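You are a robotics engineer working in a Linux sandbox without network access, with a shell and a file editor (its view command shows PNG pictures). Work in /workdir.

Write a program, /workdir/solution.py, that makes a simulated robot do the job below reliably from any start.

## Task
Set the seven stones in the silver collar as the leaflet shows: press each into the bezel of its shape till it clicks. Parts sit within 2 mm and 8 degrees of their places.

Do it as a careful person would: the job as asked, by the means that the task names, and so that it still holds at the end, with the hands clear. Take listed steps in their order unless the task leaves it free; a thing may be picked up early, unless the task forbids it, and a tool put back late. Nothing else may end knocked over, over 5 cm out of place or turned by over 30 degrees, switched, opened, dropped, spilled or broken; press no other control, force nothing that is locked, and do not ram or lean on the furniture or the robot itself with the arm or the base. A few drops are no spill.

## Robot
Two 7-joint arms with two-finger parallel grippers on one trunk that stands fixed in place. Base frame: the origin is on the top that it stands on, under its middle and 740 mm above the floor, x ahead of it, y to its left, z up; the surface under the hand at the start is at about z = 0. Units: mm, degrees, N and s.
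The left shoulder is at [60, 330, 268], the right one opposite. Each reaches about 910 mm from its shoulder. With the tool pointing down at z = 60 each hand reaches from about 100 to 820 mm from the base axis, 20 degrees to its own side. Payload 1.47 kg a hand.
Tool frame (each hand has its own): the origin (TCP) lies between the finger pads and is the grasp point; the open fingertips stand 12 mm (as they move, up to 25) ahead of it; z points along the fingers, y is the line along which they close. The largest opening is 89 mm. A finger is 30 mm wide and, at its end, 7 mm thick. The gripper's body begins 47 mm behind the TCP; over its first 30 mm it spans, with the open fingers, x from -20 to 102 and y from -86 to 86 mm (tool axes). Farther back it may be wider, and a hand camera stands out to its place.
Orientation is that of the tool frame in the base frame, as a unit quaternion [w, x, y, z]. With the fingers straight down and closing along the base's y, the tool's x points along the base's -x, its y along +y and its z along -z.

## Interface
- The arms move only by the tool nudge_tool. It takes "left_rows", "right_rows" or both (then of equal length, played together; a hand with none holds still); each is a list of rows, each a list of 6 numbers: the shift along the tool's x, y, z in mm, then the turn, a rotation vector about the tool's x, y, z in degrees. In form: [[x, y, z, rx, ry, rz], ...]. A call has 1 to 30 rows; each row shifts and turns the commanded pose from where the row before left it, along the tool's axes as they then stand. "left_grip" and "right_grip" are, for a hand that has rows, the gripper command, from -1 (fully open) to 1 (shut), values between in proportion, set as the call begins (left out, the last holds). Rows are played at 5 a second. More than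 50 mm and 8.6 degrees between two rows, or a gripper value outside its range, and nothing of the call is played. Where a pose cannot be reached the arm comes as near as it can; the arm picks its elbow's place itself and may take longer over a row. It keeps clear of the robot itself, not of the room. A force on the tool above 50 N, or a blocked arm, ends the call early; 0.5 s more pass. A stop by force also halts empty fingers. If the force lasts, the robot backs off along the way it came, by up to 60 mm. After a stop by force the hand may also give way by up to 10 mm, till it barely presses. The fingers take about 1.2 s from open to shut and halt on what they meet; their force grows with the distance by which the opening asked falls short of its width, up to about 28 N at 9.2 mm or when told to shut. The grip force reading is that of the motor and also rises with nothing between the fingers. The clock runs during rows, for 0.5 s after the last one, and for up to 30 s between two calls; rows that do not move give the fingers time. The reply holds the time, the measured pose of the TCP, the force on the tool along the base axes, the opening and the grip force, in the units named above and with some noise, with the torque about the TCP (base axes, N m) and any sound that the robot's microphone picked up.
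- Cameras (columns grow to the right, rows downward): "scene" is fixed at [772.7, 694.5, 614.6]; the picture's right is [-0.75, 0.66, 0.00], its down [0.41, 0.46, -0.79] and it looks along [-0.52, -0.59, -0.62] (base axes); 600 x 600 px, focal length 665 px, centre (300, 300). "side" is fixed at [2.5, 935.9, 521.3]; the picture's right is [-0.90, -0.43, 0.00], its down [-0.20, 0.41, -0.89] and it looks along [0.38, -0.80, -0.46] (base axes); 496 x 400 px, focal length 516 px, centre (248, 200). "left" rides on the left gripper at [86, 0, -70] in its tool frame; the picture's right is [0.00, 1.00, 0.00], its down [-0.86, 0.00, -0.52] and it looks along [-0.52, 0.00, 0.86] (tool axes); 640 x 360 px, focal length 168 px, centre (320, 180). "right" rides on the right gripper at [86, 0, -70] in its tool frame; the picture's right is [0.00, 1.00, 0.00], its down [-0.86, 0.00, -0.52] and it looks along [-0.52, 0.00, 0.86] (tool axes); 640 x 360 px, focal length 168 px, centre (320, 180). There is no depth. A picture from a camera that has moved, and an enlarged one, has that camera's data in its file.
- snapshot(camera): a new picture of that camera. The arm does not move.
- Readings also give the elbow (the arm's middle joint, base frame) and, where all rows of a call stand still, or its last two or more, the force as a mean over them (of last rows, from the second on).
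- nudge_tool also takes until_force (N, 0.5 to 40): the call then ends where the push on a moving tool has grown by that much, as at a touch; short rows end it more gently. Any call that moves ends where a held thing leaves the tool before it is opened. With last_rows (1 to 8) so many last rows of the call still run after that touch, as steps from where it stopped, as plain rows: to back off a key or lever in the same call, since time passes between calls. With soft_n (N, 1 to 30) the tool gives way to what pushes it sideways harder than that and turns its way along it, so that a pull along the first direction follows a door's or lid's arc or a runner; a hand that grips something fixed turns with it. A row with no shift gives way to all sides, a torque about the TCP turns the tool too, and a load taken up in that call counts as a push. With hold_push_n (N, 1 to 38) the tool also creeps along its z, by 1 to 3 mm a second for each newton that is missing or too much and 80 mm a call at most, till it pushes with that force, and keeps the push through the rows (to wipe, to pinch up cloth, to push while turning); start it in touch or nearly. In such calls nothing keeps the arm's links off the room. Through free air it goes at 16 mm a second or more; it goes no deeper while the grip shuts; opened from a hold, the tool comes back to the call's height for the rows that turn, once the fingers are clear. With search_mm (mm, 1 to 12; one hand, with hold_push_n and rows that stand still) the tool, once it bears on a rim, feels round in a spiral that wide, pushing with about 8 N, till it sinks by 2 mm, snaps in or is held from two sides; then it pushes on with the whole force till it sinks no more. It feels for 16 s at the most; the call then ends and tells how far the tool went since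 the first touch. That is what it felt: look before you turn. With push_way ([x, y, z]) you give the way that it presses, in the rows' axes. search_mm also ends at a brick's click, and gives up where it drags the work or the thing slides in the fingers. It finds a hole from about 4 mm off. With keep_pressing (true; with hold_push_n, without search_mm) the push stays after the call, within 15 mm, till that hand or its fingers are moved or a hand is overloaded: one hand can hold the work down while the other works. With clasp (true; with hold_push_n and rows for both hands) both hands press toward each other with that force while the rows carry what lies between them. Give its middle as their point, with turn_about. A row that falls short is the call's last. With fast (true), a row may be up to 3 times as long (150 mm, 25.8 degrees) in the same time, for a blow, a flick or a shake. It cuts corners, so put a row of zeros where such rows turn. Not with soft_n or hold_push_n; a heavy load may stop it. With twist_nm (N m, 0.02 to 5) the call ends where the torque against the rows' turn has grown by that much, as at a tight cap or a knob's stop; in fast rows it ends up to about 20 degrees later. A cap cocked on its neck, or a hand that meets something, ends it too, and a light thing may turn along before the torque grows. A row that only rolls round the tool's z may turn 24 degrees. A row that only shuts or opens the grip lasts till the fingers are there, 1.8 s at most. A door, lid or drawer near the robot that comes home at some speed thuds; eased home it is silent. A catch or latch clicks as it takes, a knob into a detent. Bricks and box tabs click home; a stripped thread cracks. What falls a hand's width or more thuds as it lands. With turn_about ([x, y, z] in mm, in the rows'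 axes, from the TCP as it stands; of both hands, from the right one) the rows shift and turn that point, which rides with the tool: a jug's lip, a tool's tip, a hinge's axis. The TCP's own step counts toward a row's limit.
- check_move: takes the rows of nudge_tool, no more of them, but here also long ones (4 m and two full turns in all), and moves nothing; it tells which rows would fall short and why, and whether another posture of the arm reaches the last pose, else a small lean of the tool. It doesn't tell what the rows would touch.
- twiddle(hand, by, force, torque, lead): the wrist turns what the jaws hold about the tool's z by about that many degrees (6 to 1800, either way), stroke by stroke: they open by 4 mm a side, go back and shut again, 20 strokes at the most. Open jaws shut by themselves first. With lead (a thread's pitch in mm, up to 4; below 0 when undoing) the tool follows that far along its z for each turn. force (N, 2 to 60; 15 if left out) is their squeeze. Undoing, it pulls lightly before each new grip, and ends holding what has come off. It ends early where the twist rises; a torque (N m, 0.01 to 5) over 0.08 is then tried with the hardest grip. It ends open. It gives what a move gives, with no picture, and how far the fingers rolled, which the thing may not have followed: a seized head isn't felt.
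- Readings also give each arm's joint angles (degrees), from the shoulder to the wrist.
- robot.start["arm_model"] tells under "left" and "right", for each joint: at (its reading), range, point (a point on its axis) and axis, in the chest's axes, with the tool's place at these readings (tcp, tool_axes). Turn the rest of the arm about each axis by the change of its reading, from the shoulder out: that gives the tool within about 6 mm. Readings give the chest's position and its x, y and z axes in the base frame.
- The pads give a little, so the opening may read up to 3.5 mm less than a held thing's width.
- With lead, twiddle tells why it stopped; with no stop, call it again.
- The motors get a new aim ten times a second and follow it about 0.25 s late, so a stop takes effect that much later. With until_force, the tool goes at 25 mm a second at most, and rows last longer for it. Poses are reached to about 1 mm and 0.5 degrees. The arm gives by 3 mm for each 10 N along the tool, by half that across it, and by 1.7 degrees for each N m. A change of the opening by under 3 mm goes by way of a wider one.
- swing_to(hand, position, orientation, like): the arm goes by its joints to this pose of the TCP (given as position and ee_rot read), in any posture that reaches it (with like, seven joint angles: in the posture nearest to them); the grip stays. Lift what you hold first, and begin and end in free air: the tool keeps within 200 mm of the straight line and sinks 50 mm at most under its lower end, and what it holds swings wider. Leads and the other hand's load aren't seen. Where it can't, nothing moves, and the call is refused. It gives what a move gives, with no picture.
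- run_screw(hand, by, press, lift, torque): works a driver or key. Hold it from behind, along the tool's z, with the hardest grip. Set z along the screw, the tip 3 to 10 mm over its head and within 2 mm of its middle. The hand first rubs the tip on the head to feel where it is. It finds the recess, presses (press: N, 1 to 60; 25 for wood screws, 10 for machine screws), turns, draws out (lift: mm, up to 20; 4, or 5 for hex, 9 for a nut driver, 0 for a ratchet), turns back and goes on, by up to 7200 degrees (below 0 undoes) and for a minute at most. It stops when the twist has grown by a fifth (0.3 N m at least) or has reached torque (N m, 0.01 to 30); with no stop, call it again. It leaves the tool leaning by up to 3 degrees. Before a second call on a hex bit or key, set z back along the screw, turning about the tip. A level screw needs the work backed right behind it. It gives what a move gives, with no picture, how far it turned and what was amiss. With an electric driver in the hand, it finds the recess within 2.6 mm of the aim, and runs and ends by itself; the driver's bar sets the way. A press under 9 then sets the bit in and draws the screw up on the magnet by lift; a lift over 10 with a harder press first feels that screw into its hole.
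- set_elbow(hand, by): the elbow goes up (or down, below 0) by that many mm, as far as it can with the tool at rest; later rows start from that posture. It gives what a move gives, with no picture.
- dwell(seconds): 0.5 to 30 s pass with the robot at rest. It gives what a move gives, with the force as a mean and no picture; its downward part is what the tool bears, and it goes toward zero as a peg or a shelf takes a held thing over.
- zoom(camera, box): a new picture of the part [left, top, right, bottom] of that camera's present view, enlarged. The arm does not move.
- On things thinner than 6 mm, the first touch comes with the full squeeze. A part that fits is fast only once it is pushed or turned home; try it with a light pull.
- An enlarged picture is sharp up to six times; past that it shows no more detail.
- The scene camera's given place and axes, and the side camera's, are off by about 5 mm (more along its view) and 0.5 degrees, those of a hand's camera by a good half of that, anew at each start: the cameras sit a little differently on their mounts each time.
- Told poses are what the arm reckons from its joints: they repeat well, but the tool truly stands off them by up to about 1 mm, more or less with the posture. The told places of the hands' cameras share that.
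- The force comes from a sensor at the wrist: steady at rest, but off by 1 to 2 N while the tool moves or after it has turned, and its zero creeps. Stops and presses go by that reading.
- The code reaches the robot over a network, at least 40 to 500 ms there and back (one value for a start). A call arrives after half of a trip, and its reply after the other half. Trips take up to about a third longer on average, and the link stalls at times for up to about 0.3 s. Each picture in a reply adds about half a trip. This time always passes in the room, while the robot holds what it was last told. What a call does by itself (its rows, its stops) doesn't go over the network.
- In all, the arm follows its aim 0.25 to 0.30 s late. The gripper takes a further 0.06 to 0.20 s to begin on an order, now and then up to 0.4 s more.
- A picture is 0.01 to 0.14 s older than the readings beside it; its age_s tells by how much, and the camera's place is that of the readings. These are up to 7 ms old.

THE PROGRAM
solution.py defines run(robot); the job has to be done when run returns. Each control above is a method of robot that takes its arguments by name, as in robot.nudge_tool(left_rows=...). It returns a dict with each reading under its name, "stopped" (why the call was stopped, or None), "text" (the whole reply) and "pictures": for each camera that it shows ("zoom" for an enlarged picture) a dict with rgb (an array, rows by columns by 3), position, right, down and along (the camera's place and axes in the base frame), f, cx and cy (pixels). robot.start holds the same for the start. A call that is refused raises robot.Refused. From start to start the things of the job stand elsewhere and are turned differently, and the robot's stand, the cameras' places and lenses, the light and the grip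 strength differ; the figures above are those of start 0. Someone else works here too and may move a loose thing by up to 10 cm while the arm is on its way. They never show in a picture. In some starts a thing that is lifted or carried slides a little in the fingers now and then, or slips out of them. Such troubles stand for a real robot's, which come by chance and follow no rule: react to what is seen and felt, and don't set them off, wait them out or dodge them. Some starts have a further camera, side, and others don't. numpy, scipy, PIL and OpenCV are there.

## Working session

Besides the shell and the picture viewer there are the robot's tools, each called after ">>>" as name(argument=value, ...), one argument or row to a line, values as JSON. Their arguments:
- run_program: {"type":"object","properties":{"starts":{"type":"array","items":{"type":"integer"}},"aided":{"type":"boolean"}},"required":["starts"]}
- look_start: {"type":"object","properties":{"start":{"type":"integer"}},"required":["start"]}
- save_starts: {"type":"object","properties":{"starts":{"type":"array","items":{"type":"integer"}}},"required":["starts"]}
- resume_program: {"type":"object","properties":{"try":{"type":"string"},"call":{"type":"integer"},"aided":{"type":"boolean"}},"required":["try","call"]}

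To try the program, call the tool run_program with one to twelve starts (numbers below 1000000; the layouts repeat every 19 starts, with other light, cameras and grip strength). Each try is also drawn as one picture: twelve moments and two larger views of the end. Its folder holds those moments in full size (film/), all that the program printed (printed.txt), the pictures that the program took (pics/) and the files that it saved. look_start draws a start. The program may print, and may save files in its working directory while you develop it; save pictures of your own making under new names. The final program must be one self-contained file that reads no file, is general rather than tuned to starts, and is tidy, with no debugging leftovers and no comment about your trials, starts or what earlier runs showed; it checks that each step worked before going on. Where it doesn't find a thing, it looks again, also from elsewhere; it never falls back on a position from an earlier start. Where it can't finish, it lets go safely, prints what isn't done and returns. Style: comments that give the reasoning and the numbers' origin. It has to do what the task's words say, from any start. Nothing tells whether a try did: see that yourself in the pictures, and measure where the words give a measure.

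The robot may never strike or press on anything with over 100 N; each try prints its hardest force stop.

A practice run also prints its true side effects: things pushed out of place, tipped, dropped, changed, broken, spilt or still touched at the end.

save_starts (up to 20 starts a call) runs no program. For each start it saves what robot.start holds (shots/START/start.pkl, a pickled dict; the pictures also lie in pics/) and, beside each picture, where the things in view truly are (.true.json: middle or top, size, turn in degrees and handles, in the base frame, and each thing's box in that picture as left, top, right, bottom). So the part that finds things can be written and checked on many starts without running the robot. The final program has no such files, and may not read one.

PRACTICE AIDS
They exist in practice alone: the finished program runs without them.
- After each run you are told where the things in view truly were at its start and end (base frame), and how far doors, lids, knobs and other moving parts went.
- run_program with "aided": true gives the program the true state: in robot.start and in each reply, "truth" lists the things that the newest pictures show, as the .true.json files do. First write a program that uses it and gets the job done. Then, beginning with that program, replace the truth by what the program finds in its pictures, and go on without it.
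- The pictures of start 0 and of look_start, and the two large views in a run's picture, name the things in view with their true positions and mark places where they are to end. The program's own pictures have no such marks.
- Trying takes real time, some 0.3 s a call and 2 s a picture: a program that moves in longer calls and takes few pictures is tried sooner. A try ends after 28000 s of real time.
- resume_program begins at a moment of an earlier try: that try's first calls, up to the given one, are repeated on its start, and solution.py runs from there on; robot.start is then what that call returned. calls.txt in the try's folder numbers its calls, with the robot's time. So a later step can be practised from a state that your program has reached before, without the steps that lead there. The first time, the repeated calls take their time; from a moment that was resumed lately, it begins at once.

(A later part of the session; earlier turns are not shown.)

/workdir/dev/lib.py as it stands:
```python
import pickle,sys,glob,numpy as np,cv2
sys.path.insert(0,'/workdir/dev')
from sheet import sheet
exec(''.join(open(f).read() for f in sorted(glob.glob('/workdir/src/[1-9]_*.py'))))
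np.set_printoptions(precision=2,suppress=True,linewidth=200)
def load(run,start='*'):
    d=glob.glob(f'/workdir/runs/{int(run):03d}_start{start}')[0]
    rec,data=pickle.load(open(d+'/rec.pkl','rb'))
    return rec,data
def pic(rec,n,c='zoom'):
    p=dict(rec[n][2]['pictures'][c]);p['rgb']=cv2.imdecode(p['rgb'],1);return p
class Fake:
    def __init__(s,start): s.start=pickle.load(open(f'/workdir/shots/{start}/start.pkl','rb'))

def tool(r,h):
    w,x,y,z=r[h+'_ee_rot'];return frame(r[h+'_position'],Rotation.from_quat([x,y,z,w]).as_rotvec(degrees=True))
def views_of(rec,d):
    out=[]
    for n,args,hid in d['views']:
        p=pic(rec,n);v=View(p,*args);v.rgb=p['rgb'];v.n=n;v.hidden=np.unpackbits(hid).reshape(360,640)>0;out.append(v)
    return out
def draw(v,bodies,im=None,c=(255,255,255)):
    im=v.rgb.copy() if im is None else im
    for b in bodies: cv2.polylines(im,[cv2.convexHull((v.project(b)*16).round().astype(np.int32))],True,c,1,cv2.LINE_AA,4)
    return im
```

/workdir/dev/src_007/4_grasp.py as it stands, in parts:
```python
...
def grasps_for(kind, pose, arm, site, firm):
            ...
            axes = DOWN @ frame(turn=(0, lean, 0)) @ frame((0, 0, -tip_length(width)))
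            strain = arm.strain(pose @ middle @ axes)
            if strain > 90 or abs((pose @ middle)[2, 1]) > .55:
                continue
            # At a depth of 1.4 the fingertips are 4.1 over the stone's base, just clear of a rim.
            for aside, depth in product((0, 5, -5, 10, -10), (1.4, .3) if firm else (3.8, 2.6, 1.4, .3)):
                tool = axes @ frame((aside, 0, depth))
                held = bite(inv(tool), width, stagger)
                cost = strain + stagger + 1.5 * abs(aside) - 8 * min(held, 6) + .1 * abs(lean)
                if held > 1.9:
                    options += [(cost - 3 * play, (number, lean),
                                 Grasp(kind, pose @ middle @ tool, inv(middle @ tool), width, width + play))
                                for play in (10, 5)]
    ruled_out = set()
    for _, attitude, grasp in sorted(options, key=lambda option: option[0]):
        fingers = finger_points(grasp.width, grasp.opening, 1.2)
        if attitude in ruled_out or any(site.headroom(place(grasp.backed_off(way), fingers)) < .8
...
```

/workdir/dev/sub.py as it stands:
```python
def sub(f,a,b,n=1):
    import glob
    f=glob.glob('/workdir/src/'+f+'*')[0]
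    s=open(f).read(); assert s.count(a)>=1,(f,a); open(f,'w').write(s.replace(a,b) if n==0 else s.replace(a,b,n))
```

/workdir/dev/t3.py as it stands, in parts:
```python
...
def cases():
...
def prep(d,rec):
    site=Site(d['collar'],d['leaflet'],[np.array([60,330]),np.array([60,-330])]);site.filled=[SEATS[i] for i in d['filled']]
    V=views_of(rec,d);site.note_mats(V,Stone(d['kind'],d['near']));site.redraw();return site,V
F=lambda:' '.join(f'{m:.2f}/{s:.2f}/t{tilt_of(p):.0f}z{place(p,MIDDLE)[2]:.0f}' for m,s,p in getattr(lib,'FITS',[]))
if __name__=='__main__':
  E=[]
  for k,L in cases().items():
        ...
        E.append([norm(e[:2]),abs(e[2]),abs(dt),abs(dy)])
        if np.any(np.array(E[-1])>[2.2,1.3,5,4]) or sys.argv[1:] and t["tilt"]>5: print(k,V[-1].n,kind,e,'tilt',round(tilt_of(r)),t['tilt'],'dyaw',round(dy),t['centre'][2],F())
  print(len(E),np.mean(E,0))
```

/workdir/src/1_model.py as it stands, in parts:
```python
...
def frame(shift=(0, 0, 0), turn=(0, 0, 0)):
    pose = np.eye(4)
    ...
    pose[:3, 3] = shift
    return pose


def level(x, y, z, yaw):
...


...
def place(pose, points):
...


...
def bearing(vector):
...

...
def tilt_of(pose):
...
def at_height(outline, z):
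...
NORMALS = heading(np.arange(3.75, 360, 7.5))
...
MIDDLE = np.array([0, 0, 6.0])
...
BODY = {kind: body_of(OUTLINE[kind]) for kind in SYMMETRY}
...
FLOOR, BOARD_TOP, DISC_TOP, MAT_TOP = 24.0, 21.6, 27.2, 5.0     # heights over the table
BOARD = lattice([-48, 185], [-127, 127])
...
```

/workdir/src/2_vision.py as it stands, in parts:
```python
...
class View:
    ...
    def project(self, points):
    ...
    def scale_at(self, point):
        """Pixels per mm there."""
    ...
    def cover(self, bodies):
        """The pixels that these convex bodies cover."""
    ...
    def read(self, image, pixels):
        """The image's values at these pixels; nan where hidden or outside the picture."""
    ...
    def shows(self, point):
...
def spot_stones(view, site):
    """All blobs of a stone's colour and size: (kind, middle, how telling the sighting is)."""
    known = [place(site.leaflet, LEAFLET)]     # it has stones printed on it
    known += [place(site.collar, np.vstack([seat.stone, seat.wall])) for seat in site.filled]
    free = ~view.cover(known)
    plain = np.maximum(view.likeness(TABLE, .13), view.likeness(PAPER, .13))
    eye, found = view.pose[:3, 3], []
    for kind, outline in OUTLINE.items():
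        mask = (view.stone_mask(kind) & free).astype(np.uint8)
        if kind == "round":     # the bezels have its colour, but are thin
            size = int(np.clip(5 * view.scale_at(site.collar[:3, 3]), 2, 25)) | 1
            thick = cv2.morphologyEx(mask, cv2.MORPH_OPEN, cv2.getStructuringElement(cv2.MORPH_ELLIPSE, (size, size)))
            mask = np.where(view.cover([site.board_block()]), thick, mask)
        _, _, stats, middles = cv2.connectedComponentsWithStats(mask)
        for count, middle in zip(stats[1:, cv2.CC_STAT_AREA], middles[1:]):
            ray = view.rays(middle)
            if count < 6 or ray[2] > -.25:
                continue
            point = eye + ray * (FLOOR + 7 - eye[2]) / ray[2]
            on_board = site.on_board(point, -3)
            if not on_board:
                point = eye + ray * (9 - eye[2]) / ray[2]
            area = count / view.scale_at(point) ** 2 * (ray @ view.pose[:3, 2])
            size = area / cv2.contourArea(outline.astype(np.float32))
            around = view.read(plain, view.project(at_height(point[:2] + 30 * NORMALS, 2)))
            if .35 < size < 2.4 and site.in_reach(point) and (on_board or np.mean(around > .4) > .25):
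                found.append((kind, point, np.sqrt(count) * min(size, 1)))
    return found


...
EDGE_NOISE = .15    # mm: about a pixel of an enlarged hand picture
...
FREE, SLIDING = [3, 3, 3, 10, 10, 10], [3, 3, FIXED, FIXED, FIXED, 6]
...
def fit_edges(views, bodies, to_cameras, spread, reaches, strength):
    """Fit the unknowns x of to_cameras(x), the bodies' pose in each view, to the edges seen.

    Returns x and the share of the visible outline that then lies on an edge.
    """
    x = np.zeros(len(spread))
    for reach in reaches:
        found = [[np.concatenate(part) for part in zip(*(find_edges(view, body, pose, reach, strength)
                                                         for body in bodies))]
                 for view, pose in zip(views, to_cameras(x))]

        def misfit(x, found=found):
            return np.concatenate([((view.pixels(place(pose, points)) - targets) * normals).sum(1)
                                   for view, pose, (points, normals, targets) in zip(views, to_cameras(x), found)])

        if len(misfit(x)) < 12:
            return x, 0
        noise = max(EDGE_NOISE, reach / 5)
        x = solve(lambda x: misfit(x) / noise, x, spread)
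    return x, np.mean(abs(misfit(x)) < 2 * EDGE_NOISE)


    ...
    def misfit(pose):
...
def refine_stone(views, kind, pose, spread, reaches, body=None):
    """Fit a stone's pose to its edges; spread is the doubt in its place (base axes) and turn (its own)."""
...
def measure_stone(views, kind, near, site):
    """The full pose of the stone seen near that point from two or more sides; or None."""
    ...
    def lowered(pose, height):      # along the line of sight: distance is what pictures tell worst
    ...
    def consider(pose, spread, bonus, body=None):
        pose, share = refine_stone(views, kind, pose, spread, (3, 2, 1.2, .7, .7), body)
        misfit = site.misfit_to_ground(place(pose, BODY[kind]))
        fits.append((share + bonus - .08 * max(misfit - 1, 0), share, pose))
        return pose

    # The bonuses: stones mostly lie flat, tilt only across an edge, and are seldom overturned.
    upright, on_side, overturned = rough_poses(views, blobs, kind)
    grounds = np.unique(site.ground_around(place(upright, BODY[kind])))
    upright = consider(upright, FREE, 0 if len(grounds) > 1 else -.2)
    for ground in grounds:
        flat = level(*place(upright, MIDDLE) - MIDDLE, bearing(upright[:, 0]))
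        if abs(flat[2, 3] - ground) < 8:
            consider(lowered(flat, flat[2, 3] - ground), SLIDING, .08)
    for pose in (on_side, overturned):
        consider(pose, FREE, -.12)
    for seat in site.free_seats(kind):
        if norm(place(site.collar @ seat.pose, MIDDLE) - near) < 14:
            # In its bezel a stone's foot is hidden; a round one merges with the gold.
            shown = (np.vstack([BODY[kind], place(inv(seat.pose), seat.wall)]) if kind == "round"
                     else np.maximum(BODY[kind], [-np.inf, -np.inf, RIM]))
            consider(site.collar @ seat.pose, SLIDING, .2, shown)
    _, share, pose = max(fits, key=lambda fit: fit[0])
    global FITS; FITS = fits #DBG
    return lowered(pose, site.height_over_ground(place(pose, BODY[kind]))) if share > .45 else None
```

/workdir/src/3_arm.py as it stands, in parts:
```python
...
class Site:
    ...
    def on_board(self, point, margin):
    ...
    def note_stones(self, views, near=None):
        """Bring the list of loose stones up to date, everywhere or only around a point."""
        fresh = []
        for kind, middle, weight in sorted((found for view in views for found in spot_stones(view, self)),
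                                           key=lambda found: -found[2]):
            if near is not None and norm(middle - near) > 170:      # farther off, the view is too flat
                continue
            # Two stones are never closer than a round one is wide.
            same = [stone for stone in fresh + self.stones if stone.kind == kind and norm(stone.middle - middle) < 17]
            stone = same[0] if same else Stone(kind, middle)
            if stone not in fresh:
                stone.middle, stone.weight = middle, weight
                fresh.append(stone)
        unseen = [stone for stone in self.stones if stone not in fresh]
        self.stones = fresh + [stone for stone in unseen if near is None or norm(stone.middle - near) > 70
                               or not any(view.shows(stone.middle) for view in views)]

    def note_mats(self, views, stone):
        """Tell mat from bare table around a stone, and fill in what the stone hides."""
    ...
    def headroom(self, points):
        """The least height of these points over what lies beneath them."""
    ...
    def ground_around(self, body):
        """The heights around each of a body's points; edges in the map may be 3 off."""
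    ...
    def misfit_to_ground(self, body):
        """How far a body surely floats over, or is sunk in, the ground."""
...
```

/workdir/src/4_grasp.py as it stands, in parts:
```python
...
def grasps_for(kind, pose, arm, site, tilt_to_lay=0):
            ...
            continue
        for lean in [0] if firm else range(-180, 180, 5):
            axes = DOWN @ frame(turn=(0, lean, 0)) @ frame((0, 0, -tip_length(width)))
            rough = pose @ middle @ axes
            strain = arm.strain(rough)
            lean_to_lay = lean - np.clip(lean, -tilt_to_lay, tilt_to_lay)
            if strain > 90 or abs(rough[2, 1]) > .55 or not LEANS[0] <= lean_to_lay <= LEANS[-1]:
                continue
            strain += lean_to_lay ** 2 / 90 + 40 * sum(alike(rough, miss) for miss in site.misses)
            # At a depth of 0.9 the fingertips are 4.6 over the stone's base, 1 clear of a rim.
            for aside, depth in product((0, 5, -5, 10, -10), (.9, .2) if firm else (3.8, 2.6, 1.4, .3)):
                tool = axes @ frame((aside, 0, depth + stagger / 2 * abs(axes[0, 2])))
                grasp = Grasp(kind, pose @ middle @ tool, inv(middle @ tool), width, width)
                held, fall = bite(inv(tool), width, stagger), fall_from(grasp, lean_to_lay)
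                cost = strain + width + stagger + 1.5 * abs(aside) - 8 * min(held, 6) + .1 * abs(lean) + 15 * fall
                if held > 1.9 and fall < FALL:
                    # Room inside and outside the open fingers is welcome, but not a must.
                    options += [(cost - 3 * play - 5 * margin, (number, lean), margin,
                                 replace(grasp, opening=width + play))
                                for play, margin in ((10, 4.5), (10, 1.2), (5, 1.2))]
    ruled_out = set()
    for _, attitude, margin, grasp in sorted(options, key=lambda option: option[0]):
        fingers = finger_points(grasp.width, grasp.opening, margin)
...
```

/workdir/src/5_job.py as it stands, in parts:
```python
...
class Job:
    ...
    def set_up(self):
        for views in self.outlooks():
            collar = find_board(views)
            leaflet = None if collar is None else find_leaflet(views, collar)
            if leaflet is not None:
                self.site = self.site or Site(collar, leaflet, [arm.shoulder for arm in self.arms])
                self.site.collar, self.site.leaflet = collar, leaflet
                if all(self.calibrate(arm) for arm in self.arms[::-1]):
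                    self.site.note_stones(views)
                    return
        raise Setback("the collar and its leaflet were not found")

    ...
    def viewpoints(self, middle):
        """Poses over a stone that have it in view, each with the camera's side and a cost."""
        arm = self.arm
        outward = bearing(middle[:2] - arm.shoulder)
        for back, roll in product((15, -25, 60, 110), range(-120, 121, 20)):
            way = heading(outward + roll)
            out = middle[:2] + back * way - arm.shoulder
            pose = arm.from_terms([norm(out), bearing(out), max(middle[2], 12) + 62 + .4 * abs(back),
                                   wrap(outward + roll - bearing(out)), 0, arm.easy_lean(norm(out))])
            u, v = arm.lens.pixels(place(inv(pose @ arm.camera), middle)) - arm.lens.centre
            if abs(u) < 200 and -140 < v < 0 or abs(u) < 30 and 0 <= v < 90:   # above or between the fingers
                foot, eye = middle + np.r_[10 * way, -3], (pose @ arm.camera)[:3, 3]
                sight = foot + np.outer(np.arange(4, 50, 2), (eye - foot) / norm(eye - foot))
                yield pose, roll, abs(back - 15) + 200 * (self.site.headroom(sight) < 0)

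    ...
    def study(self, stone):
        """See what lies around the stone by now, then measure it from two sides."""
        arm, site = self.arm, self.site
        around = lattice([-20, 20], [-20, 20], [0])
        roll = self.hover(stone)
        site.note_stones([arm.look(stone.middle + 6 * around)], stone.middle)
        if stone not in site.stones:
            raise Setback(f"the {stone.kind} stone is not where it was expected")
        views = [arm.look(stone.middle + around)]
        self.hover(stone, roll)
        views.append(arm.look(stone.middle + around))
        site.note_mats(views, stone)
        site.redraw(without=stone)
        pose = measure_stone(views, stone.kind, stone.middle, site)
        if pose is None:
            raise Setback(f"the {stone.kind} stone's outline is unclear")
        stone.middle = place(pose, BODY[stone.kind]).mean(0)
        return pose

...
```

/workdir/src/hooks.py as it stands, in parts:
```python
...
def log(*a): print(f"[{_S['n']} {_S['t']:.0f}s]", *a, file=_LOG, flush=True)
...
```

View /workdir/dev/a.png

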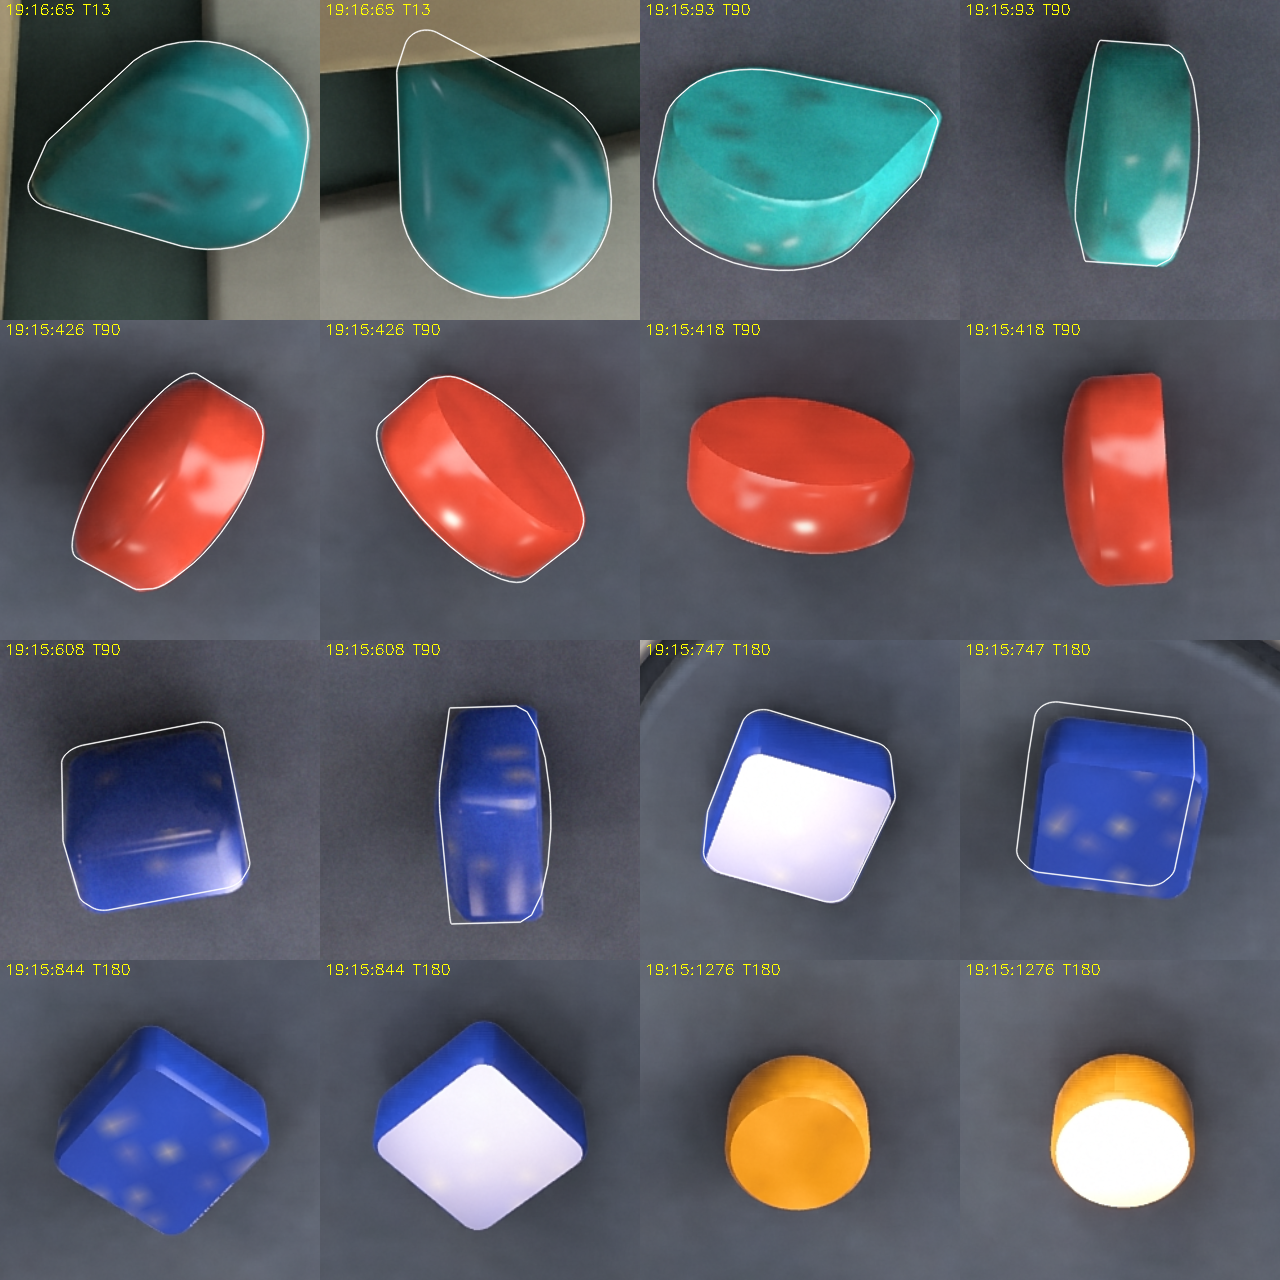

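```bash
cd /workdir/dev; python3 - <<'EOF'
from sub import sub
sub('2','''    upright = consider(upright, FREE, 0 if len(grounds) > 1 else -.2)
    for ground in grounds:
        flat = level(*place(upright, MIDDLE) - MIDDLE, bearing(upright[:, 0]))
        if abs(flat[2, 3] - ground) < 8:
            consider(lowered(flat, flat[2, 3] - ground), SLIDING, .08)
    for pose in (on_side, overturned):
        consider(pose, FREE, -.12)
''','''    tilted = 0 if len(grounds) > 1 else -.2
    upright = consider(upright, FREE, tilted)
    for ground in grounds:
        flat = level(*place(upright, MIDDLE) - MIDDLE, bearing(upright[:, 0]))
        if abs(flat[2, 3] - ground) < 8:
            consider(lowered(flat, flat[2, 3] - ground), SLIDING, .08)
    # With base and dome swapped a stone has nearly the same outline, so each is tried both ways.
    swap = frame((0, 0, 10.5), (180, 0, 0))
    consider(upright @ swap, FREE, -.12)
    consider(consider(on_side, FREE, -.12) @ swap, FREE, -.12)
    consider(consider(overturned, FREE, -.12) @ swap, FREE, tilted)
''')
sub('2','''    Returns x and the share of the visible outline that then lies on an edge.''','''    Returns x and the share of the visible outline that then lies on an edge; a view
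    in which hardly any does pulls that down sharply (it is the geometric mean).''')
sub('2','''    return x, np.mean(abs(misfit(x)) < 2 * EDGE_NOISE)''','''    hits = np.split(abs(misfit(x)) < 2 * EDGE_NOISE, np.cumsum([len(points) for points, _, _ in found]))
    return x, np.exp(np.mean([np.log(part.mean() + 1e-3) for part in hits if len(part)]))''')
sub('2','''            area = count / view''','''            elif kind == "round" and ray[2] > -.6:      # seen from so low, a bezel looks solid
                continue
            area = count / view''')
sub('3','''        self.stones = fresh + [stone for stone in unseen if near is None or norm(stone.middle - near) > 70
                               or not any(view.shows(stone.middle) for view in views)]''','''        # Only close by does unseen mean gone; on the table, the board may be hiding it.
        self.stones = fresh + [stone for stone in unseen if near is None
                               or norm(stone.middle - near) > (120 if self.on_board(stone.middle, 0) else 70)
                               or not any(view.shows(stone.middle) for view in views)]''')
sub('5','''                    self.site.note_stones(views)
''','''                    self.site.stones.clear()
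                    self.site.note_stones(views)
''')
sub('5','''        site.note_mats(views, stone)
''','''        if not site.on_board(stone.middle, 0):
            for view in views:
                view.hidden |= view.cover([place(site.board, at_height(BOARD, BOARD_TOP - FLOOR))])
        site.note_mats(views, stone)
''')
sub('5','''                foot, eye = middle + np.r_[10 * way, -3], (pose @ arm.camera)[:3, 3]
                sight = foot + np.outer(np.arange(4, 50, 2), (eye - foot) / norm(eye - foot))
                yield pose, roll, abs(back - 15) + 200 * (self.site.headroom(sight) < 0)''','''                eye = (pose @ arm.camera)[:3, 3]
                blocked = sum(self.site.headroom(np.linspace(foot, eye, 60)[2:20]) < 0
                              for foot in middle + at_height(15 * NORMALS[::4], -3))
                yield pose, roll, abs(back - 15) + 40 * blocked''')
sub('4','cost = strain + width + stagger + 1.5','cost = strain + stagger + 1.5')
sub('4','''            strain += lean_to_lay ** 2 / 90 + 40''','''            # The narrower the pinch, the less a stone tends to twist out of it.
            strain += 6 * width + lean_to_lay ** 2 / 90 + 40''')
EOF
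python3 - <<'EOF'
s=open('t3.py').read()
s=s.replace("V=views_of(rec,d);site","V=views_of(rec,d)\n    if not site.on_board(d['near'],0):\n        for v in V: v.hidden|=v.cover([place(site.board, at_height(BOARD, BOARD_TOP - FLOOR))])\n    site")
s=s.replace("f'{m:.2f}/{s:.2f}/t{tilt_of(p):.0f}z{place(p,MIDDLE)[2]:.0f}' for m,s,p in getattr(lib,'FITS',[]))","f'{m*100:.0f}/{s*100:.0f}/t{tilt_of(p):.0f}' for m,s,p in sorted(getattr(lib,'FITS',[]),key=lambda f:-f[0])[:3])")
s=s.replace("print(k,V[-1].n,kind,e,'tilt',round(tilt_of(r)),t['tilt'],'dyaw',round(dy),t['centre'][2],F())","print(k.replace('_start',':')[1:]+f':{V[-1].n}',kind[:2],e.round(1),round(tilt_of(r)),'T',t['tilt'],'dy',round(dy),F())")
s=s.replace('t["tilt"]>5','t["tilt"]>int(sys.argv[1])')
open('t3.py','w').write(s)
EOF
timeout 570 python3 t3.py 5
```

```text
07:0:144 ov [ 1.2  0.6 -0.2] 20 T 19 dy -3 99/99/t20 99/99/t20 54/95/t161
07:0:174 sq [0.7 0.1 0.5] 17 T 15 dy 2 95/95/t17 95/95/t17 49/41/t0
07:2:86 ov [ 0.  -0.6  0.3] 21 T 21 dy 2 98/98/t21 98/98/t21 68/94/t160
07:2:100 ov [ 0.2 -0.7  0.6] 22 T 21 dy 1 99/99/t22 99/99/t22 75/95/t158
07:2:263 sq [0.5 0.4 0.9] 23 T 19 dy 2 78/81/t23 51/86/t159 50/42/t0
07:2:277 sq [-0.7 -1.2 -1.2] 16 T 19 dy -2 63/63/t16 59/59/t18 53/84/t157
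07:2:286 sq [ 0.5 -0.   0.7] 22 T 19 dy 4 95/95/t22 95/95/t22 57/94/t159
007_start6 390 round NONE [346.0, -28.0, 34.0] 21 112/92/t0 64/56/t0 61/61/t6
07:6:397 ro [-0.3 -1.  -0.8] 0 T 21 dy 0 67/59/t0 66/95/t22 65/90/t158
11:1:337 ro [ 1.2 -1.   0.6] 29 T 27 dy 0 90/90/t29 90/90/t29 60/86/t151
11:2:79 ov [ 0.2 -0.7  0.4] 21 T 21 dy 2 98/98/t21 98/98/t21 64/91/t160
11:2:181 sq [0.4 0.  0.5] 21 T 19 dy 2 93/93/t21 90/91/t22 56/48/t0
12:10:170 sq [ 0.8 -0.3  1.5] 7 T 0 dy -2 75/81/t7 69/61/t0 46/83/t175
12:10:186 sq [ 0.4 -0.1  1.4] 7 T 0 dy 1 75/75/t7 62/54/t0 53/84/t175
12:10:246 sq [ 0.9 -0.1  1.6] 8 T 0 dy -3 73/77/t8 68/60/t0 45/77/t174
12:10:273 sq [ 0.7 -0.2  1.5] 7 T 0 dy -2 75/79/t7 71/63/t0 49/82/t175
12:14:120 ov [ 0.6  0.1 -0.1] 25 T 25 dy -4 96/96/t25 96/96/t25 46/81/t157
12:14:282 sq [ 0.9 -0.4 -0.3] 18 T 16 dy -1 93/93/t18 92/92/t18 52/44/t0
12:17:196 sq [-0.4 -0.2  0.6] 23 T 21 dy -2 88/88/t23 87/87/t23 53/83/t158
13:11:50 te [-1.1 -0.7 -0.5] 17 T 17 dy -3 97/97/t17 94/94/t17 84/96/t17
13:3:88 ov [ 0.5 -0.9  0.1] 18 T 18 dy -2 97/97/t18 97/97/t18 53/45/t0
13:5:70 te [-0.6  0.4 -0.1] 180 T 180 dy 0 88/100/t180 88/100/t180 88/100/t180
13:5:117 te [-0.8  0.3 -0.1] 180 T 180 dy 0 88/100/t180 88/100/t180 64/100/t1
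13:5:166 te [ 0.  0. -0.] 180 T 180 dy 0 88/100/t180 88/100/t180 62/99/t1
13:5:216 te [-0.8  0.5 -0.1] 180 T 180 dy 0 88/100/t180 88/100/t180 62/100/t1
13:5:263 te [-0.9  0.6 -0.1] 179 T 180 dy 0 88/100/t179 88/100/t179 62/100/t2
13:5:351 te [ 0.2  0.2 -0.1] 180 T 180 dy 0 88/100/t180 88/100/t180 88/100/t180
13:5:401 te [-0.5  0.5 -0.1] 180 T 180 dy 0 88/100/t180 88/100/t180 63/100/t1
13:5:448 te [-0.8  0.6 -0.1] 179 T 180 dy 0 88/100/t179 88/100/t179 65/100/t1
13:5:498 te [ 0.2  0.1 -0.1] 180 T 180 dy 0 87/99/t180 87/99/t180 62/100/t1
13:5:549 te [-0.6  0.5 -0.1] 180 T 180 dy 0 88/100/t180 88/100/t180 64/100/t1
13:5:596 te [-0.7  0.5 -0.1] 179 T 180 dy 0 88/100/t179 88/100/t179 63/100/t2
13:5:646 te [ 0.1  0.2 -0. ] 180 T 180 dy 0 88/100/t180 88/100/t180 61/100/t1
13:5:699 te [-0.7  0.6 -0.1] 180 T 180 dy 0 88/100/t180 88/100/t180 83/95/t178
13:5:793 te [-0.7  0.6 -0.1] 179 T 180 dy 0 88/100/t179 88/100/t179 60/100/t1
13:5:843 te [-0.   0.1 -0.1] 180 T 180 dy 0 88/100/t180 88/100/t180 61/100/t1
13:5:893 te [-0.7  0.5 -0.1] 180 T 180 dy 0 88/100/t180 88/100/t180 63/100/t1
13:5:940 te [-0.9  0.5 -0.1] 180 T 180 dy 0 88/100/t180 88/100/t179 65/100/t1
13:5:990 te [ 0.2  0.2 -0. ] 180 T 180 dy 0 88/100/t180 88/100/t180 88/100/t180
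13:7:162 sq [ 0.6 -0.   0.3] 21 T 19 dy 2 91/91/t21 89/89/t21 49/82/t161
13:9:130 ov [ 0.3 -0.3  0. ] 20 T 18 dy 0 96/96/t20 54/46/t0 53/96/t161
16:5:47 te [-0.7  0.5 -0.1] 179 T 180 dy 0 88/100/t179 88/100/t179 63/100/t1
16:5:70 te [-0.2  0.3  0.1] 89 T 90 dy 0 83/95/t89 55/67/t91 36/28/t0
17:12:97 te [-0.3 -0.3 -0.1] 90 T 90 dy 0 87/99/t90 73/85/t90 65/85/t91
17:12:124 te [ 0.3 -0.4  0.2] 179 T 180 dy 0 86/98/t179 85/97/t179 64/99/t0
17:12:148 te [ 0.3 -0.3  0.2] 180 T 180 dy 0 88/100/t180 88/100/t180 60/100/t1
17:12:172 te [-0.1 -0.4  0.1] 89 T 90 dy 0 77/89/t89 43/55/t91 33/45/t170
17:12:195 te [ 0.2 -0.8  0.1] 180 T 180 dy 0 88/100/t180 88/100/t180 61/99/t1
17:12:287 te [-0.2 -0.3  0. ] 89 T 90 dy 0 76/88/t89 40/56/t89 35/47/t127
17:12:309 te [-0.2 -0.7  0.1] 179 T 180 dy 0 88/100/t179 88/100/t179 63/100/t2
17:12:332 te [-0.3 -0.5 -0.1] 91 T 90 dy 0 70/82/t91 34/55/t88 30/22/t0
17:12:358 te [ 0.8 -0.6  0.2] 180 T 180 dy 0 88/100/t180 88/100/t180 65/100/t2
17:12:381 te [ 0.7 -0.2  0.1] 89 T 90 dy 0 83/95/t89 61/73/t90 37/49/t109
17:12:404 te [ 0.3 -0.3  0. ] 89 T 90 dy 0 85/97/t89 55/67/t91 35/27/t0
17:12:544 ov [ 0.4 -0.5  0.2] 179 T 180 dy 0 88/100/t179 88/100/t179 64/98/t2
17:12:567 ov [ 0.5 -0.4  0.2] 179 T 180 dy 0 88/100/t179 88/100/t179 63/99/t2
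17:12:598 ov [ 0.2 -0.6  0.2] 88 T 90 dy 0 76/88/t88 47/39/t0 42/54/t161
17:12:606 ov [ 0.2 -0.4  0. ] 91 T 90 dy 0 86/98/t91 59/71/t90 48/60/t144
17:12:683 ov [-2.7 -0.8  1.6] 54 T 122 dy 0 68/77/t54 67/81/t127 66/85/t127
17:12:691 ov [-1.7  0.1  1. ] 0 T 122 dy 0 67/59/t0 65/88/t123 56/56/t4
17:12:704 ov [-0.3 -0.9 -0.4] 24 T 24 dy 1 99/99/t24 99/99/t24 87/99/t25
17:12:761 ov [-0.4 -0.4 -0.5] 124 T 122 dy 0 71/89/t124 53/74/t57 49/41/t0
17:12:769 ov [-0.4 -0.6 -0.5] 123 T 122 dy 0 86/98/t123 68/86/t59 52/44/t0
17:12:783 ov [-0.3 -0.6 -0.5] 123 T 122 dy 0 71/98/t123 48/60/t59 39/31/t0
17:12:793 ov [-0.5 -0.6 -0.4] 123 T 122 dy 0 69/88/t123 64/56/t0 64/82/t59
17:12:810 ov [-0.6 -0.5 -0.5] 125 T 122 dy 0 72/91/t125 53/73/t57 52/44/t0
17:12:824 ov [-0.4 -0.6 -0.4] 123 T 122 dy 0 70/95/t123 46/58/t59 38/30/t0
17:12:834 ov [-3.  -0.5  1.5] 59 T 122 dy 0 69/77/t59 68/88/t123 66/86/t123
17:12:901 ov [-0.5 -0.7 -0.5] 124 T 122 dy 0 57/90/t124 42/58/t58 38/30/t0
17:12:918 ov [-0.2 -0.6 -0.5] 124 T 122 dy 0 65/92/t124 41/33/t0 39/53/t59
17:12:927 ov [-0.3 -0.6 -0.4] 123 T 122 dy 0 73/90/t123 68/85/t124 67/74/t59
17:12:942 ov [-0.4 -0.5 -0.5] 124 T 122 dy 0 66/91/t124 50/62/t59 38/30/t0
17:12:957 ov [-0.3 -0.5 -0.4] 123 T 122 dy 0 74/97/t123 48/60/t59 43/35/t0
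17:12:966 ov [-0.4 -0.7 -0.5] 124 T 122 dy 0 73/92/t124 73/92/t124 68/76/t59
17:12:981 ov [-0.4 -0.6 -0.5] 124 T 122 dy 0 57/88/t124 44/60/t58 34/26/t0
17:12:996 ov [-0.2 -0.5 -0.5] 124 T 122 dy 0 65/96/t124 42/57/t58 31/23/t0
17:12:1055 ov [-0.3 -0.8 -0.4] 123 T 122 dy 0 68/87/t123 67/87/t123 61/53/t0
17:12:1073 ov [-0.7 -0.4 -0.5] 123 T 122 dy 0 83/96/t123 62/82/t58 57/49/t0
17:12:1088 ov [-0.3 -0.6 -0.5] 123 T 122 dy 0 68/91/t123 50/62/t59 41/33/t0
17:12:1097 ov [-0.4 -0.7 -0.4] 123 T 122 dy 0 74/91/t123 64/56/t0 58/58/t9
17:12:1112 ov [-0.6 -0.4 -0.4] 122 T 122 dy 0 78/93/t122 71/91/t59 56/48/t0
17:13:88 te [-0.5  0.2 -0.1] 89 T 90 dy 0 76/88/t89 48/63/t90 35/27/t0
17:13:190 ov [0.2 0.3 0. ] 92 T 90 dy 0 87/99/t92 35/47/t158 35/55/t23
17:13:254 ov [ 0.8 -0.2  0. ] 22 T 22 dy -4 91/91/t22 91/91/t22 61/53/t0
17:13:282 ov [0.2 0.5 0.1] 180 T 180 dy 0 88/100/t180 88/100/t180 64/99/t2
17:13:309 ov [0.7 0.4 0.2] 94 T 90 dy 0 85/98/t94 31/43/t165 30/22/t0
17:13:1055 ro [-1.   0.4  1.4] 17 T 166 dy 0 95/95/t17 93/93/t17 74/66/t0
17:13:1106 ro [0.4 0.7 0.2] 176 T 180 dy 0 81/95/t176 80/95/t176 74/95/t8
17:13:1130 ro [ 0.8  0.7 -0.1] 90 T 90 dy 0 79/91/t90 47/39/t0 39/51/t145
17:13:1219 ro [-0.5 -0.3 -0.1] 90 T 90 dy 0 82/94/t90 72/86/t91 45/37/t0
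19:15:93 te [-0.7 -0.6  0. ] 89 T 90 dy 0 81/93/t89 52/64/t91 36/28/t0
19:15:109 te [-0.2 -0.3  0.1] 179 T 180 dy 0 87/99/t179 87/99/t179 61/99/t2
19:15:133 te [-0.7 -0.8 -0.1] 89 T 90 dy 0 85/97/t89 55/67/t90 37/49/t124
19:15:147 te [-1.1 -0.4  0.1] 179 T 180 dy 0 88/100/t179 87/99/t179 87/99/t179
19:15:173 te [ 0.1 -0.8 -0. ] 89 T 90 dy 0 83/95/t89 31/47/t89 26/18/t0
19:15:310 ov [-0.3 -1.1  0.2] 179 T 180 dy 0 88/100/t179 88/100/t179 63/99/t1
19:15:337 ov [-0.2 -1.   0.4] 87 T 90 dy 0 74/86/t87 48/61/t167 46/60/t166
19:15:418 ov [0.3 0.5 0.2] 93 T 90 dy 0 85/97/t93 26/18/t0 23/40/t161
19:15:426 ov [ 0.2  0.6 -0. ] 90 T 90 dy 0 88/100/t90 63/75/t91 37/49/t133
19:15:448 ov [-1.1 -1.1  0.2] 179 T 180 dy 0 88/100/t179 88/100/t179 63/100/t1
19:15:474 ov [-0.9 -0.9  0.1] 93 T 90 dy 0 81/93/t93 47/39/t0 37/59/t86
19:15:579 sq [-0.1 -1.   0.7] 23 T 18 dy 1 92/92/t23 91/91/t23 71/91/t156
19:15:608 sq [-1.  -0.7  0.7] 92 T 90 dy 0 81/93/t92 52/64/t90 39/31/t0
19:15:622 sq [-0.7 -1.1  0.2] 178 T 180 dy 0 87/99/t178 87/99/t178 74/66/t0
19:15:646 sq [-0.7 -0.9  1. ] 86 T 90 dy 0 57/69/t86 47/39/t0 30/50/t89
19:15:721 sq [-0.3 -0.6  0.2] 176 T 180 dy 0 70/82/t176 69/81/t177 54/77/t6
19:15:747 sq [ 0.4 -0.2  0.2] 178 T 180 dy 0 76/88/t178 51/65/t22 49/75/t7
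019_start15 788 square NONE [340.0, -99.0, 30.0] 180 76/88/t178 51/65/t22 49/75/t7
19:15:797 sq [-0.6 -0.2  3.5] 0 T 180 dy 0 78/70/t0 74/74/t3 72/72/t5
019_start15 844 square NONE [389.0, -30.0, 33.0] 180 78/70/t0 74/74/t3 72/72/t5
19:15:898 sq [-0.2 -0.9  0.3] 177 T 180 dy 0 83/95/t177 83/95/t177 63/93/t4
19:15:923 sq [ 0.7 -0.4  0.9] 99 T 90 dy 0 45/62/t99 41/61/t82 40/32/t0
19:15:937 sq [ 0.2 -1.   0.2] 179 T 180 dy 0 87/99/t179 87/99/t179 67/96/t4
19:15:964 sq [0.2 0.1 0.2] 178 T 180 dy 0 80/92/t178 78/90/t179 58/90/t2
19:15:991 sq [0.3 0.2 0.6] 89 T 90 dy 0 85/97/t89 54/70/t91 -1/25/t155
19:15:1005 sq [-0.3 -0.8  0.2] 179 T 180 dy 0 85/97/t179 84/96/t179 59/91/t5
19:15:1029 sq [ 0.5 -0.2  0.5] 89 T 90 dy 0 86/98/t89 47/67/t91 -2/41/t158
19:15:1100 sq [ 0.4 -0.4  0.2] 179 T 180 dy 0 87/99/t179 87/99/t179 68/99/t2
19:15:1127 sq [-0.2  0.2  0.6] 89 T 90 dy 0 86/98/t89 43/35/t0 25/52/t89
19:15:1135 sq [-0.1  0.   0.4] 90 T 90 dy 0 85/97/t90 75/87/t91 27/19/t0
019_start15 1276 round NONE [409.0, -34.0, 33.0] 180 88/80/t0 62/88/t10 56/93/t171
19:15:1284 ro [-0.5 -0.2  0.2] 179 T 180 dy 0 87/99/t179 87/99/t179 68/100/t3
19:15:1309 ro [ 0.2 -0.2  0.1] 88 T 90 dy 0 85/97/t88 56/71/t92 39/31/t0
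19:16:65 te [ 0.4 -0.5  0. ] 13 T 13 dy 2 98/98/t13 70/97/t167 64/56/t0
19:16:89 te [ 1.4  0.  -0.1] 91 T 90 dy 0 88/100/t91 67/79/t90 22/14/t0
360 [0.73 0.18 2.19 0.38]
```

```bash
cd /workdir/dev; cat > ms.py <<'EOF'
from t3 import *
ims=[];C=cases()
for a in sys.argv[1:]:
    run,st,n=map(int,a.split(':'))
    d,rec=[c for c in C[f'{run:03d}_start{st}'] if c[0]['views'][-1][0]==n][0]
    site,V=prep(d,rec);r=measure_stone(V,d['kind'],d['near'],site)
    for v in V:
        c=v.project(np.array(d['truth']['centre']));s=v.scale_at(d['near'])*(21 if d['kind']=='teardrop' else 17)
        M=np.array([[160/s,0,160-c[0]*160/s],[0,160/s,160-c[1]*160/s]])
        im=cv2.warpAffine(v.rgb,M,(320,320))
        if r is not None:
            p=v.project(place(r,BODY[d['kind']]))@M[:,:2].T+M[:,2]
            cv2.polylines(im,[cv2.convexHull((p*16).round().astype(np.int32))],True,(255,255,255),1,cv2.LINE_AA,4)
        cv2.putText(im,a+f" T{d['truth']['tilt']}",(4,14),0,.5,(255,255,0));ims.append(im)
while len(ims)%4: ims.append(ims[0]*0)
cv2.imwrite('a.png',np.vstack([np.hstack(ims[i:i+4]) for i in range(0,len(ims),4)])[...,::-1])
EOF
python3 ms.py 19:15:608 19:15:646 19:15:923 12:10:170 19:15:579 19:15:797; ./sp 12 10 | grep -A1 square | head -20
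```

```text
[170] square [237 237 6 ] yaw 52 tilt 0 | err [-2 2 -4 ] dyaw 0 T 0 
[170] PLAN lay left None 
[170] !! left hand finds no grip on the square stone
[177] square [238 238 6 ] yaw 51 tilt 0 | err [-1 3 -4 ] dyaw 0 T 0 
[177] PLAN lay left None 
[177] !! left hand finds no grip on the square stone
[186] square [ 257 -218 11 ] yaw 32 tilt 0 | err [ 0 -1 0 ] dyaw 0 T 0 
[187] PLAN lay right w 21 open 31 tt 5, [228, 29, 33, 3, 0, 4], [519, 50, 55, -5, 0, 4] 
[207] square [389 69 33 ] yaw 45 tilt 0 | dyaw 0 T 0 
[208] PLAN set right w 21 open 31 tt 0, 4, roll, -5 
[229] SET square 4
[236] square [239 232 6 ] yaw 52 tilt 0 | err [0 -2 -4 ] dyaw 0 T 0 
[236] PLAN lay right None 
[236] !! right hand finds no grip on the square stone
[246] square [238 238 6 ] yaw 52 tilt 0 | err [-1 3 -4 ] dyaw 0 T 0 
[246] PLAN lay left None 
[246] !! left hand finds no grip on the square stone
[253] square [238 238 6 ] yaw 51 tilt 0 | err [-1 3 -4 ] dyaw 0 T 0 
[253] PLAN lay left None 
[253] !! left hand finds no grip on the square stone
```

View /workdir/dev/a.png

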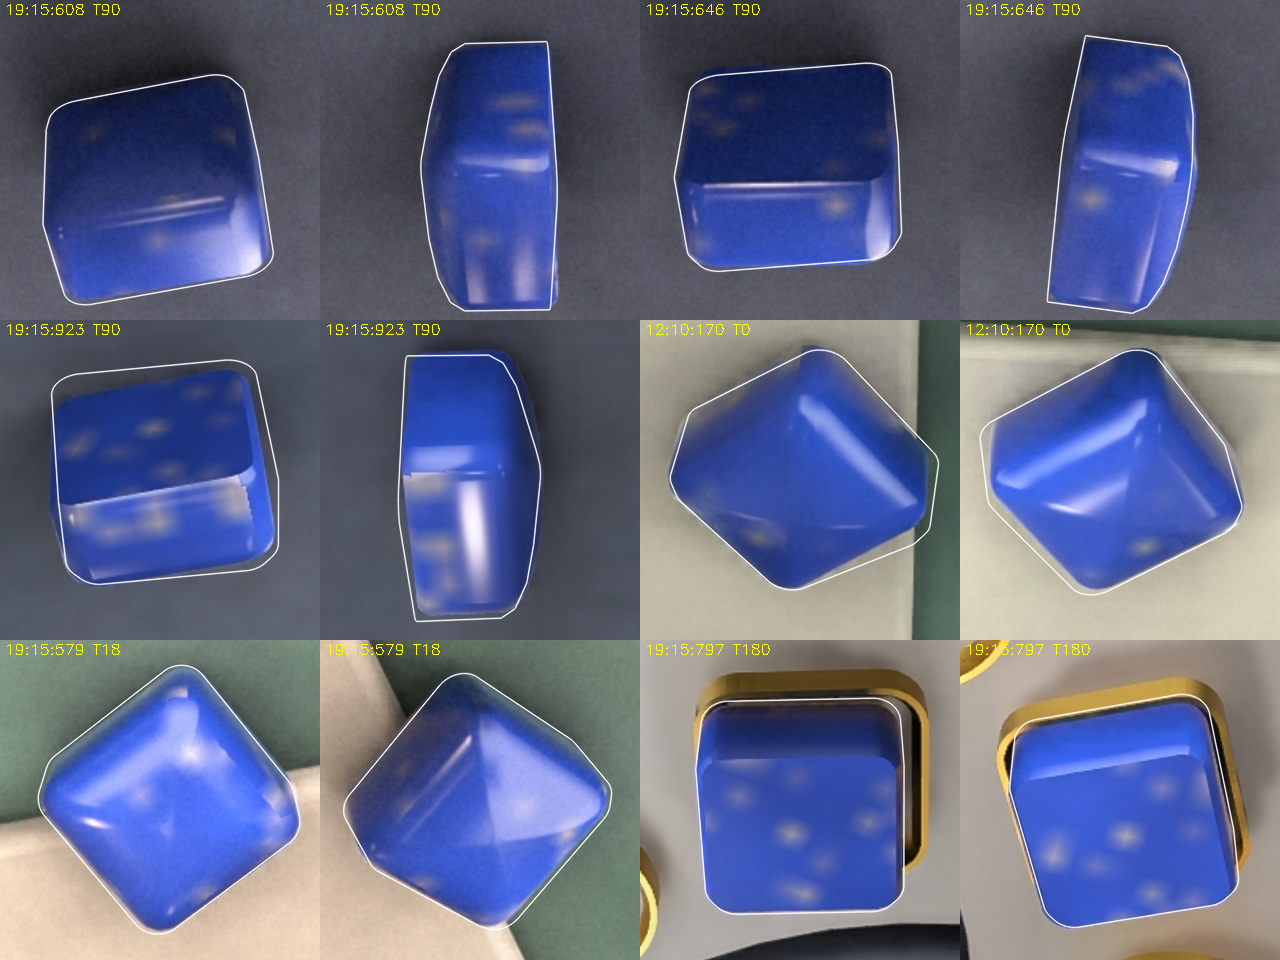

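```bash
cd /workdir/dev; python3 - <<'EOF'
from sub import sub
sub('2','''    def consider(pose, spread, bonus, body=None):
        pose, share = refine_stone(views, kind, pose, spread, (3, 2, 1.2, .7, .7), body)
        misfit = site.misfit_to_ground(place(pose, BODY[kind]))
        fits.append((share + bonus - .08 * max(misfit - 1, 0), share, pose))
        return pose

    # The bonuses: stones mostly lie flat, tilt only across an edge, and are seldom overturned.
''','''    def consider(pose, spread=FREE, bonus=0, shown=None):
        """Fit and score a guess. Stones mostly lie flat, tilt only on something, and are seldom overturned."""
        pose, share = refine_stone(views, kind, pose, spread, (3, 2, 1.2, .7, .7), shown)
        body = place(pose, BODY[kind])
        if tilt_of(pose) > 70:
            bonus = -.12
        elif spread is FREE and site.ground_around(body).max() < body[:, 2].min() + 1.5:
            bonus = -.2
        fits.append((share + bonus - .08 * max(site.misfit_to_ground(body) - 1, 0), share, pose))
        return pose

''')
sub('2','''    tilted = 0 if len(grounds) > 1 else -.2
    upright = consider(upright, FREE, tilted)
''','''    upright = consider(upright)
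''')
sub('2','''    consider(upright @ swap, FREE, -.12)
    consider(consider(on_side, FREE, -.12) @ swap, FREE, -.12)
    consider(consider(overturned, FREE, -.12) @ swap, FREE, tilted)
''','''    for pose in (upright, consider(on_side), consider(overturned)):
        consider(pose @ swap)
''')
EOF
timeout 570 python3 t3.py; grep -A3 -E "^\[(76|77)[0-9] " ../runs/019_start15/log.txt | grep -v check | cut -c1-200 | sed 's/ q \[[^]]*\]//' | head -30
```

```text
007_start6 390 round NONE [346.0, -28.0, 34.0] 21 112/92/t0 64/56/t0 61/61/t6
07:6:397 ro [-0.3 -1.  -0.8] 0 T 21 dy 0 67/59/t0 66/95/t22 65/90/t158
12:10:170 sq [ 0.8 -0.3  1.5] 7 T 0 dy -2 75/81/t7 69/61/t0 46/83/t175
12:10:246 sq [ 0.9 -0.1  1.6] 8 T 0 dy -3 73/77/t8 68/60/t0 45/77/t174
12:14:120 ov [ 0.6  0.1 -0.1] 25 T 25 dy -4 96/96/t25 96/96/t25 46/81/t157
17:12:683 ov [-2.7 -0.8  1.6] 54 T 122 dy 0 68/77/t54 68/77/t54 67/81/t127
17:12:691 ov [-1.7  0.1  1. ] 0 T 122 dy 0 67/59/t0 65/88/t123 64/74/t59
17:12:793 ov [-3.1 -0.5  1.5] 59 T 122 dy 0 76/82/t59 69/88/t123 64/56/t0
17:12:834 ov [-3.  -0.4  1.5] 59 T 122 dy 0 70/78/t59 69/77/t59 68/88/t123
17:12:1112 ov [-3.3 -0.3  1.5] 59 T 122 dy 0 83/91/t59 78/93/t122 56/48/t0
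17:13:254 ov [ 0.8 -0.2  0. ] 22 T 22 dy -4 91/91/t22 91/91/t22 61/53/t0
17:13:1055 ro [-1.   0.4  1.4] 17 T 166 dy 0 95/95/t17 93/93/t17 74/66/t0
19:15:579 sq [-0.1 -1.   0.7] 23 T 18 dy 1 92/92/t23 91/91/t23 71/91/t156
019_start15 788 square NONE [340.0, -99.0, 30.0] 180 76/88/t178 49/75/t7 43/65/t22
19:15:797 sq [-0.6 -0.2  3.5] 0 T 180 dy 0 78/70/t0 70/62/t0 62/74/t178
019_start15 844 square NONE [389.0, -30.0, 33.0] 180 78/70/t0 70/62/t0 62/74/t178
19:15:923 sq [ 0.7 -0.4  0.9] 99 T 90 dy 0 45/62/t99 41/61/t82 40/32/t0
019_start15 1276 round NONE [409.0, -34.0, 33.0] 180 88/80/t0 82/88/t10 74/83/t14
360 [0.75 0.18 2.48 0.37]
[760 1106s]    . nudge l 6  [338.3, -97.2, 62.2] F [0.5, 0.2, -0.3] w 20.8 
[761 1108s]    . nudge l 3  [339.1, -96.2, 59.1] F [0.0, 0.0, -0.1] w 20.8 
[762 1110s]    . nudge l 8 {'hold_push_n': 7} [338.6, -96.6, 54.2] F [-2.2, 3.5, 6.6] w 20.8 
[763 1112s]    . nudge l 1 {'left_grip': 0.42} [338.3, -96.4, 54.1] F [0.0, -0.1, 0.3] w 25.9 
[764 1114s]    . nudge l 3  [338.7, -96.1, 77.6] F [0.2, 0.0, -0.3] w 25.9 
[765 1115s]    . nudge l 1 {'left_grip': 1.0} [338.7, -96.2, 77.5] F [0.0, 0.1, -0.4] w 0.0 
[767 1117s]    . nudge l 2 {'left_grip': 1.0} [338.5, -96.7, 69.4] F [0.4, -0.2, -0.1] w 0.0 
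[768 1119s]    . nudge l 8 {'hold_push_n': 7} [338.7, -97.1, 61.0] F [-1.9, 3.0, 6.6] w 0.0 
[769 1120s]    . nudge l 2  [338.4, -96.5, 77.0] F [0.2, 0.0, -0.1] w 0.0 
[770 1122s]    . nudge l 1 {'left_grip': 1.0} [338.4, -96.6, 76.9] F [0.1, -0.2, -0.2] w 0.0 
[772 1123s]    . nudge l 2 {'left_grip': 1.0} [338.5, -97.0, 68.9] F [0.2, 0.2, 0.0] w 0.0 
[773 1126s]    . nudge l 8 {'hold_push_n': 10.5} [338.6, -97.4, 61.1] F [-2.4, 3.9, 8.9] w 0.0 
[774 1127s]    . nudge l 2  [338.3, -97.0, 75.9] F [-0.2, 0.0, -0.1] w 0.0 
[775 1128s]    . nudge l 1 {'left_grip': 1.0} [338.3, -97.2, 75.8] F [-0.4, -0.1, -0.1] w 0.0 
[777 1129s]    . nudge l 2 {'left_grip': 1.0} [338.2, -97.2, 68.7] F [-0.1, -0.1, -0.1] w 0.0 
[778 1132s]    . nudge l 8 {'hold_push_n': 17.5} [338.5, -97.8, 60.7] F [-5.0, 6.3, 16.7] w 0.0 
[779 1133s]    . nudge l 2  [338.3, -96.8, 71.1] F [-0.4, -0.1, -0.1] w 0.0 
[779 1133s] SETBACK in press_home the square stone has not clicked
[779 1133s] SETBACK in advance the square stone has not clicked
[780 1134s]    . nudge l 2  [338.5, -96.7, 80.2] F [-0.1, 0.3, -0.4] w 0.0 
[782 1136s]    . nudge l 5 {'left_grip': -1.0} [352.6, -101.0, 102.0] F [0.1, 0.0, -0.1] w 88.8 
[783 1136s] stones 3 sq(339,-98) w28 e2, ro(422,237) w19 e3, ro(202,175) w5 e5
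```

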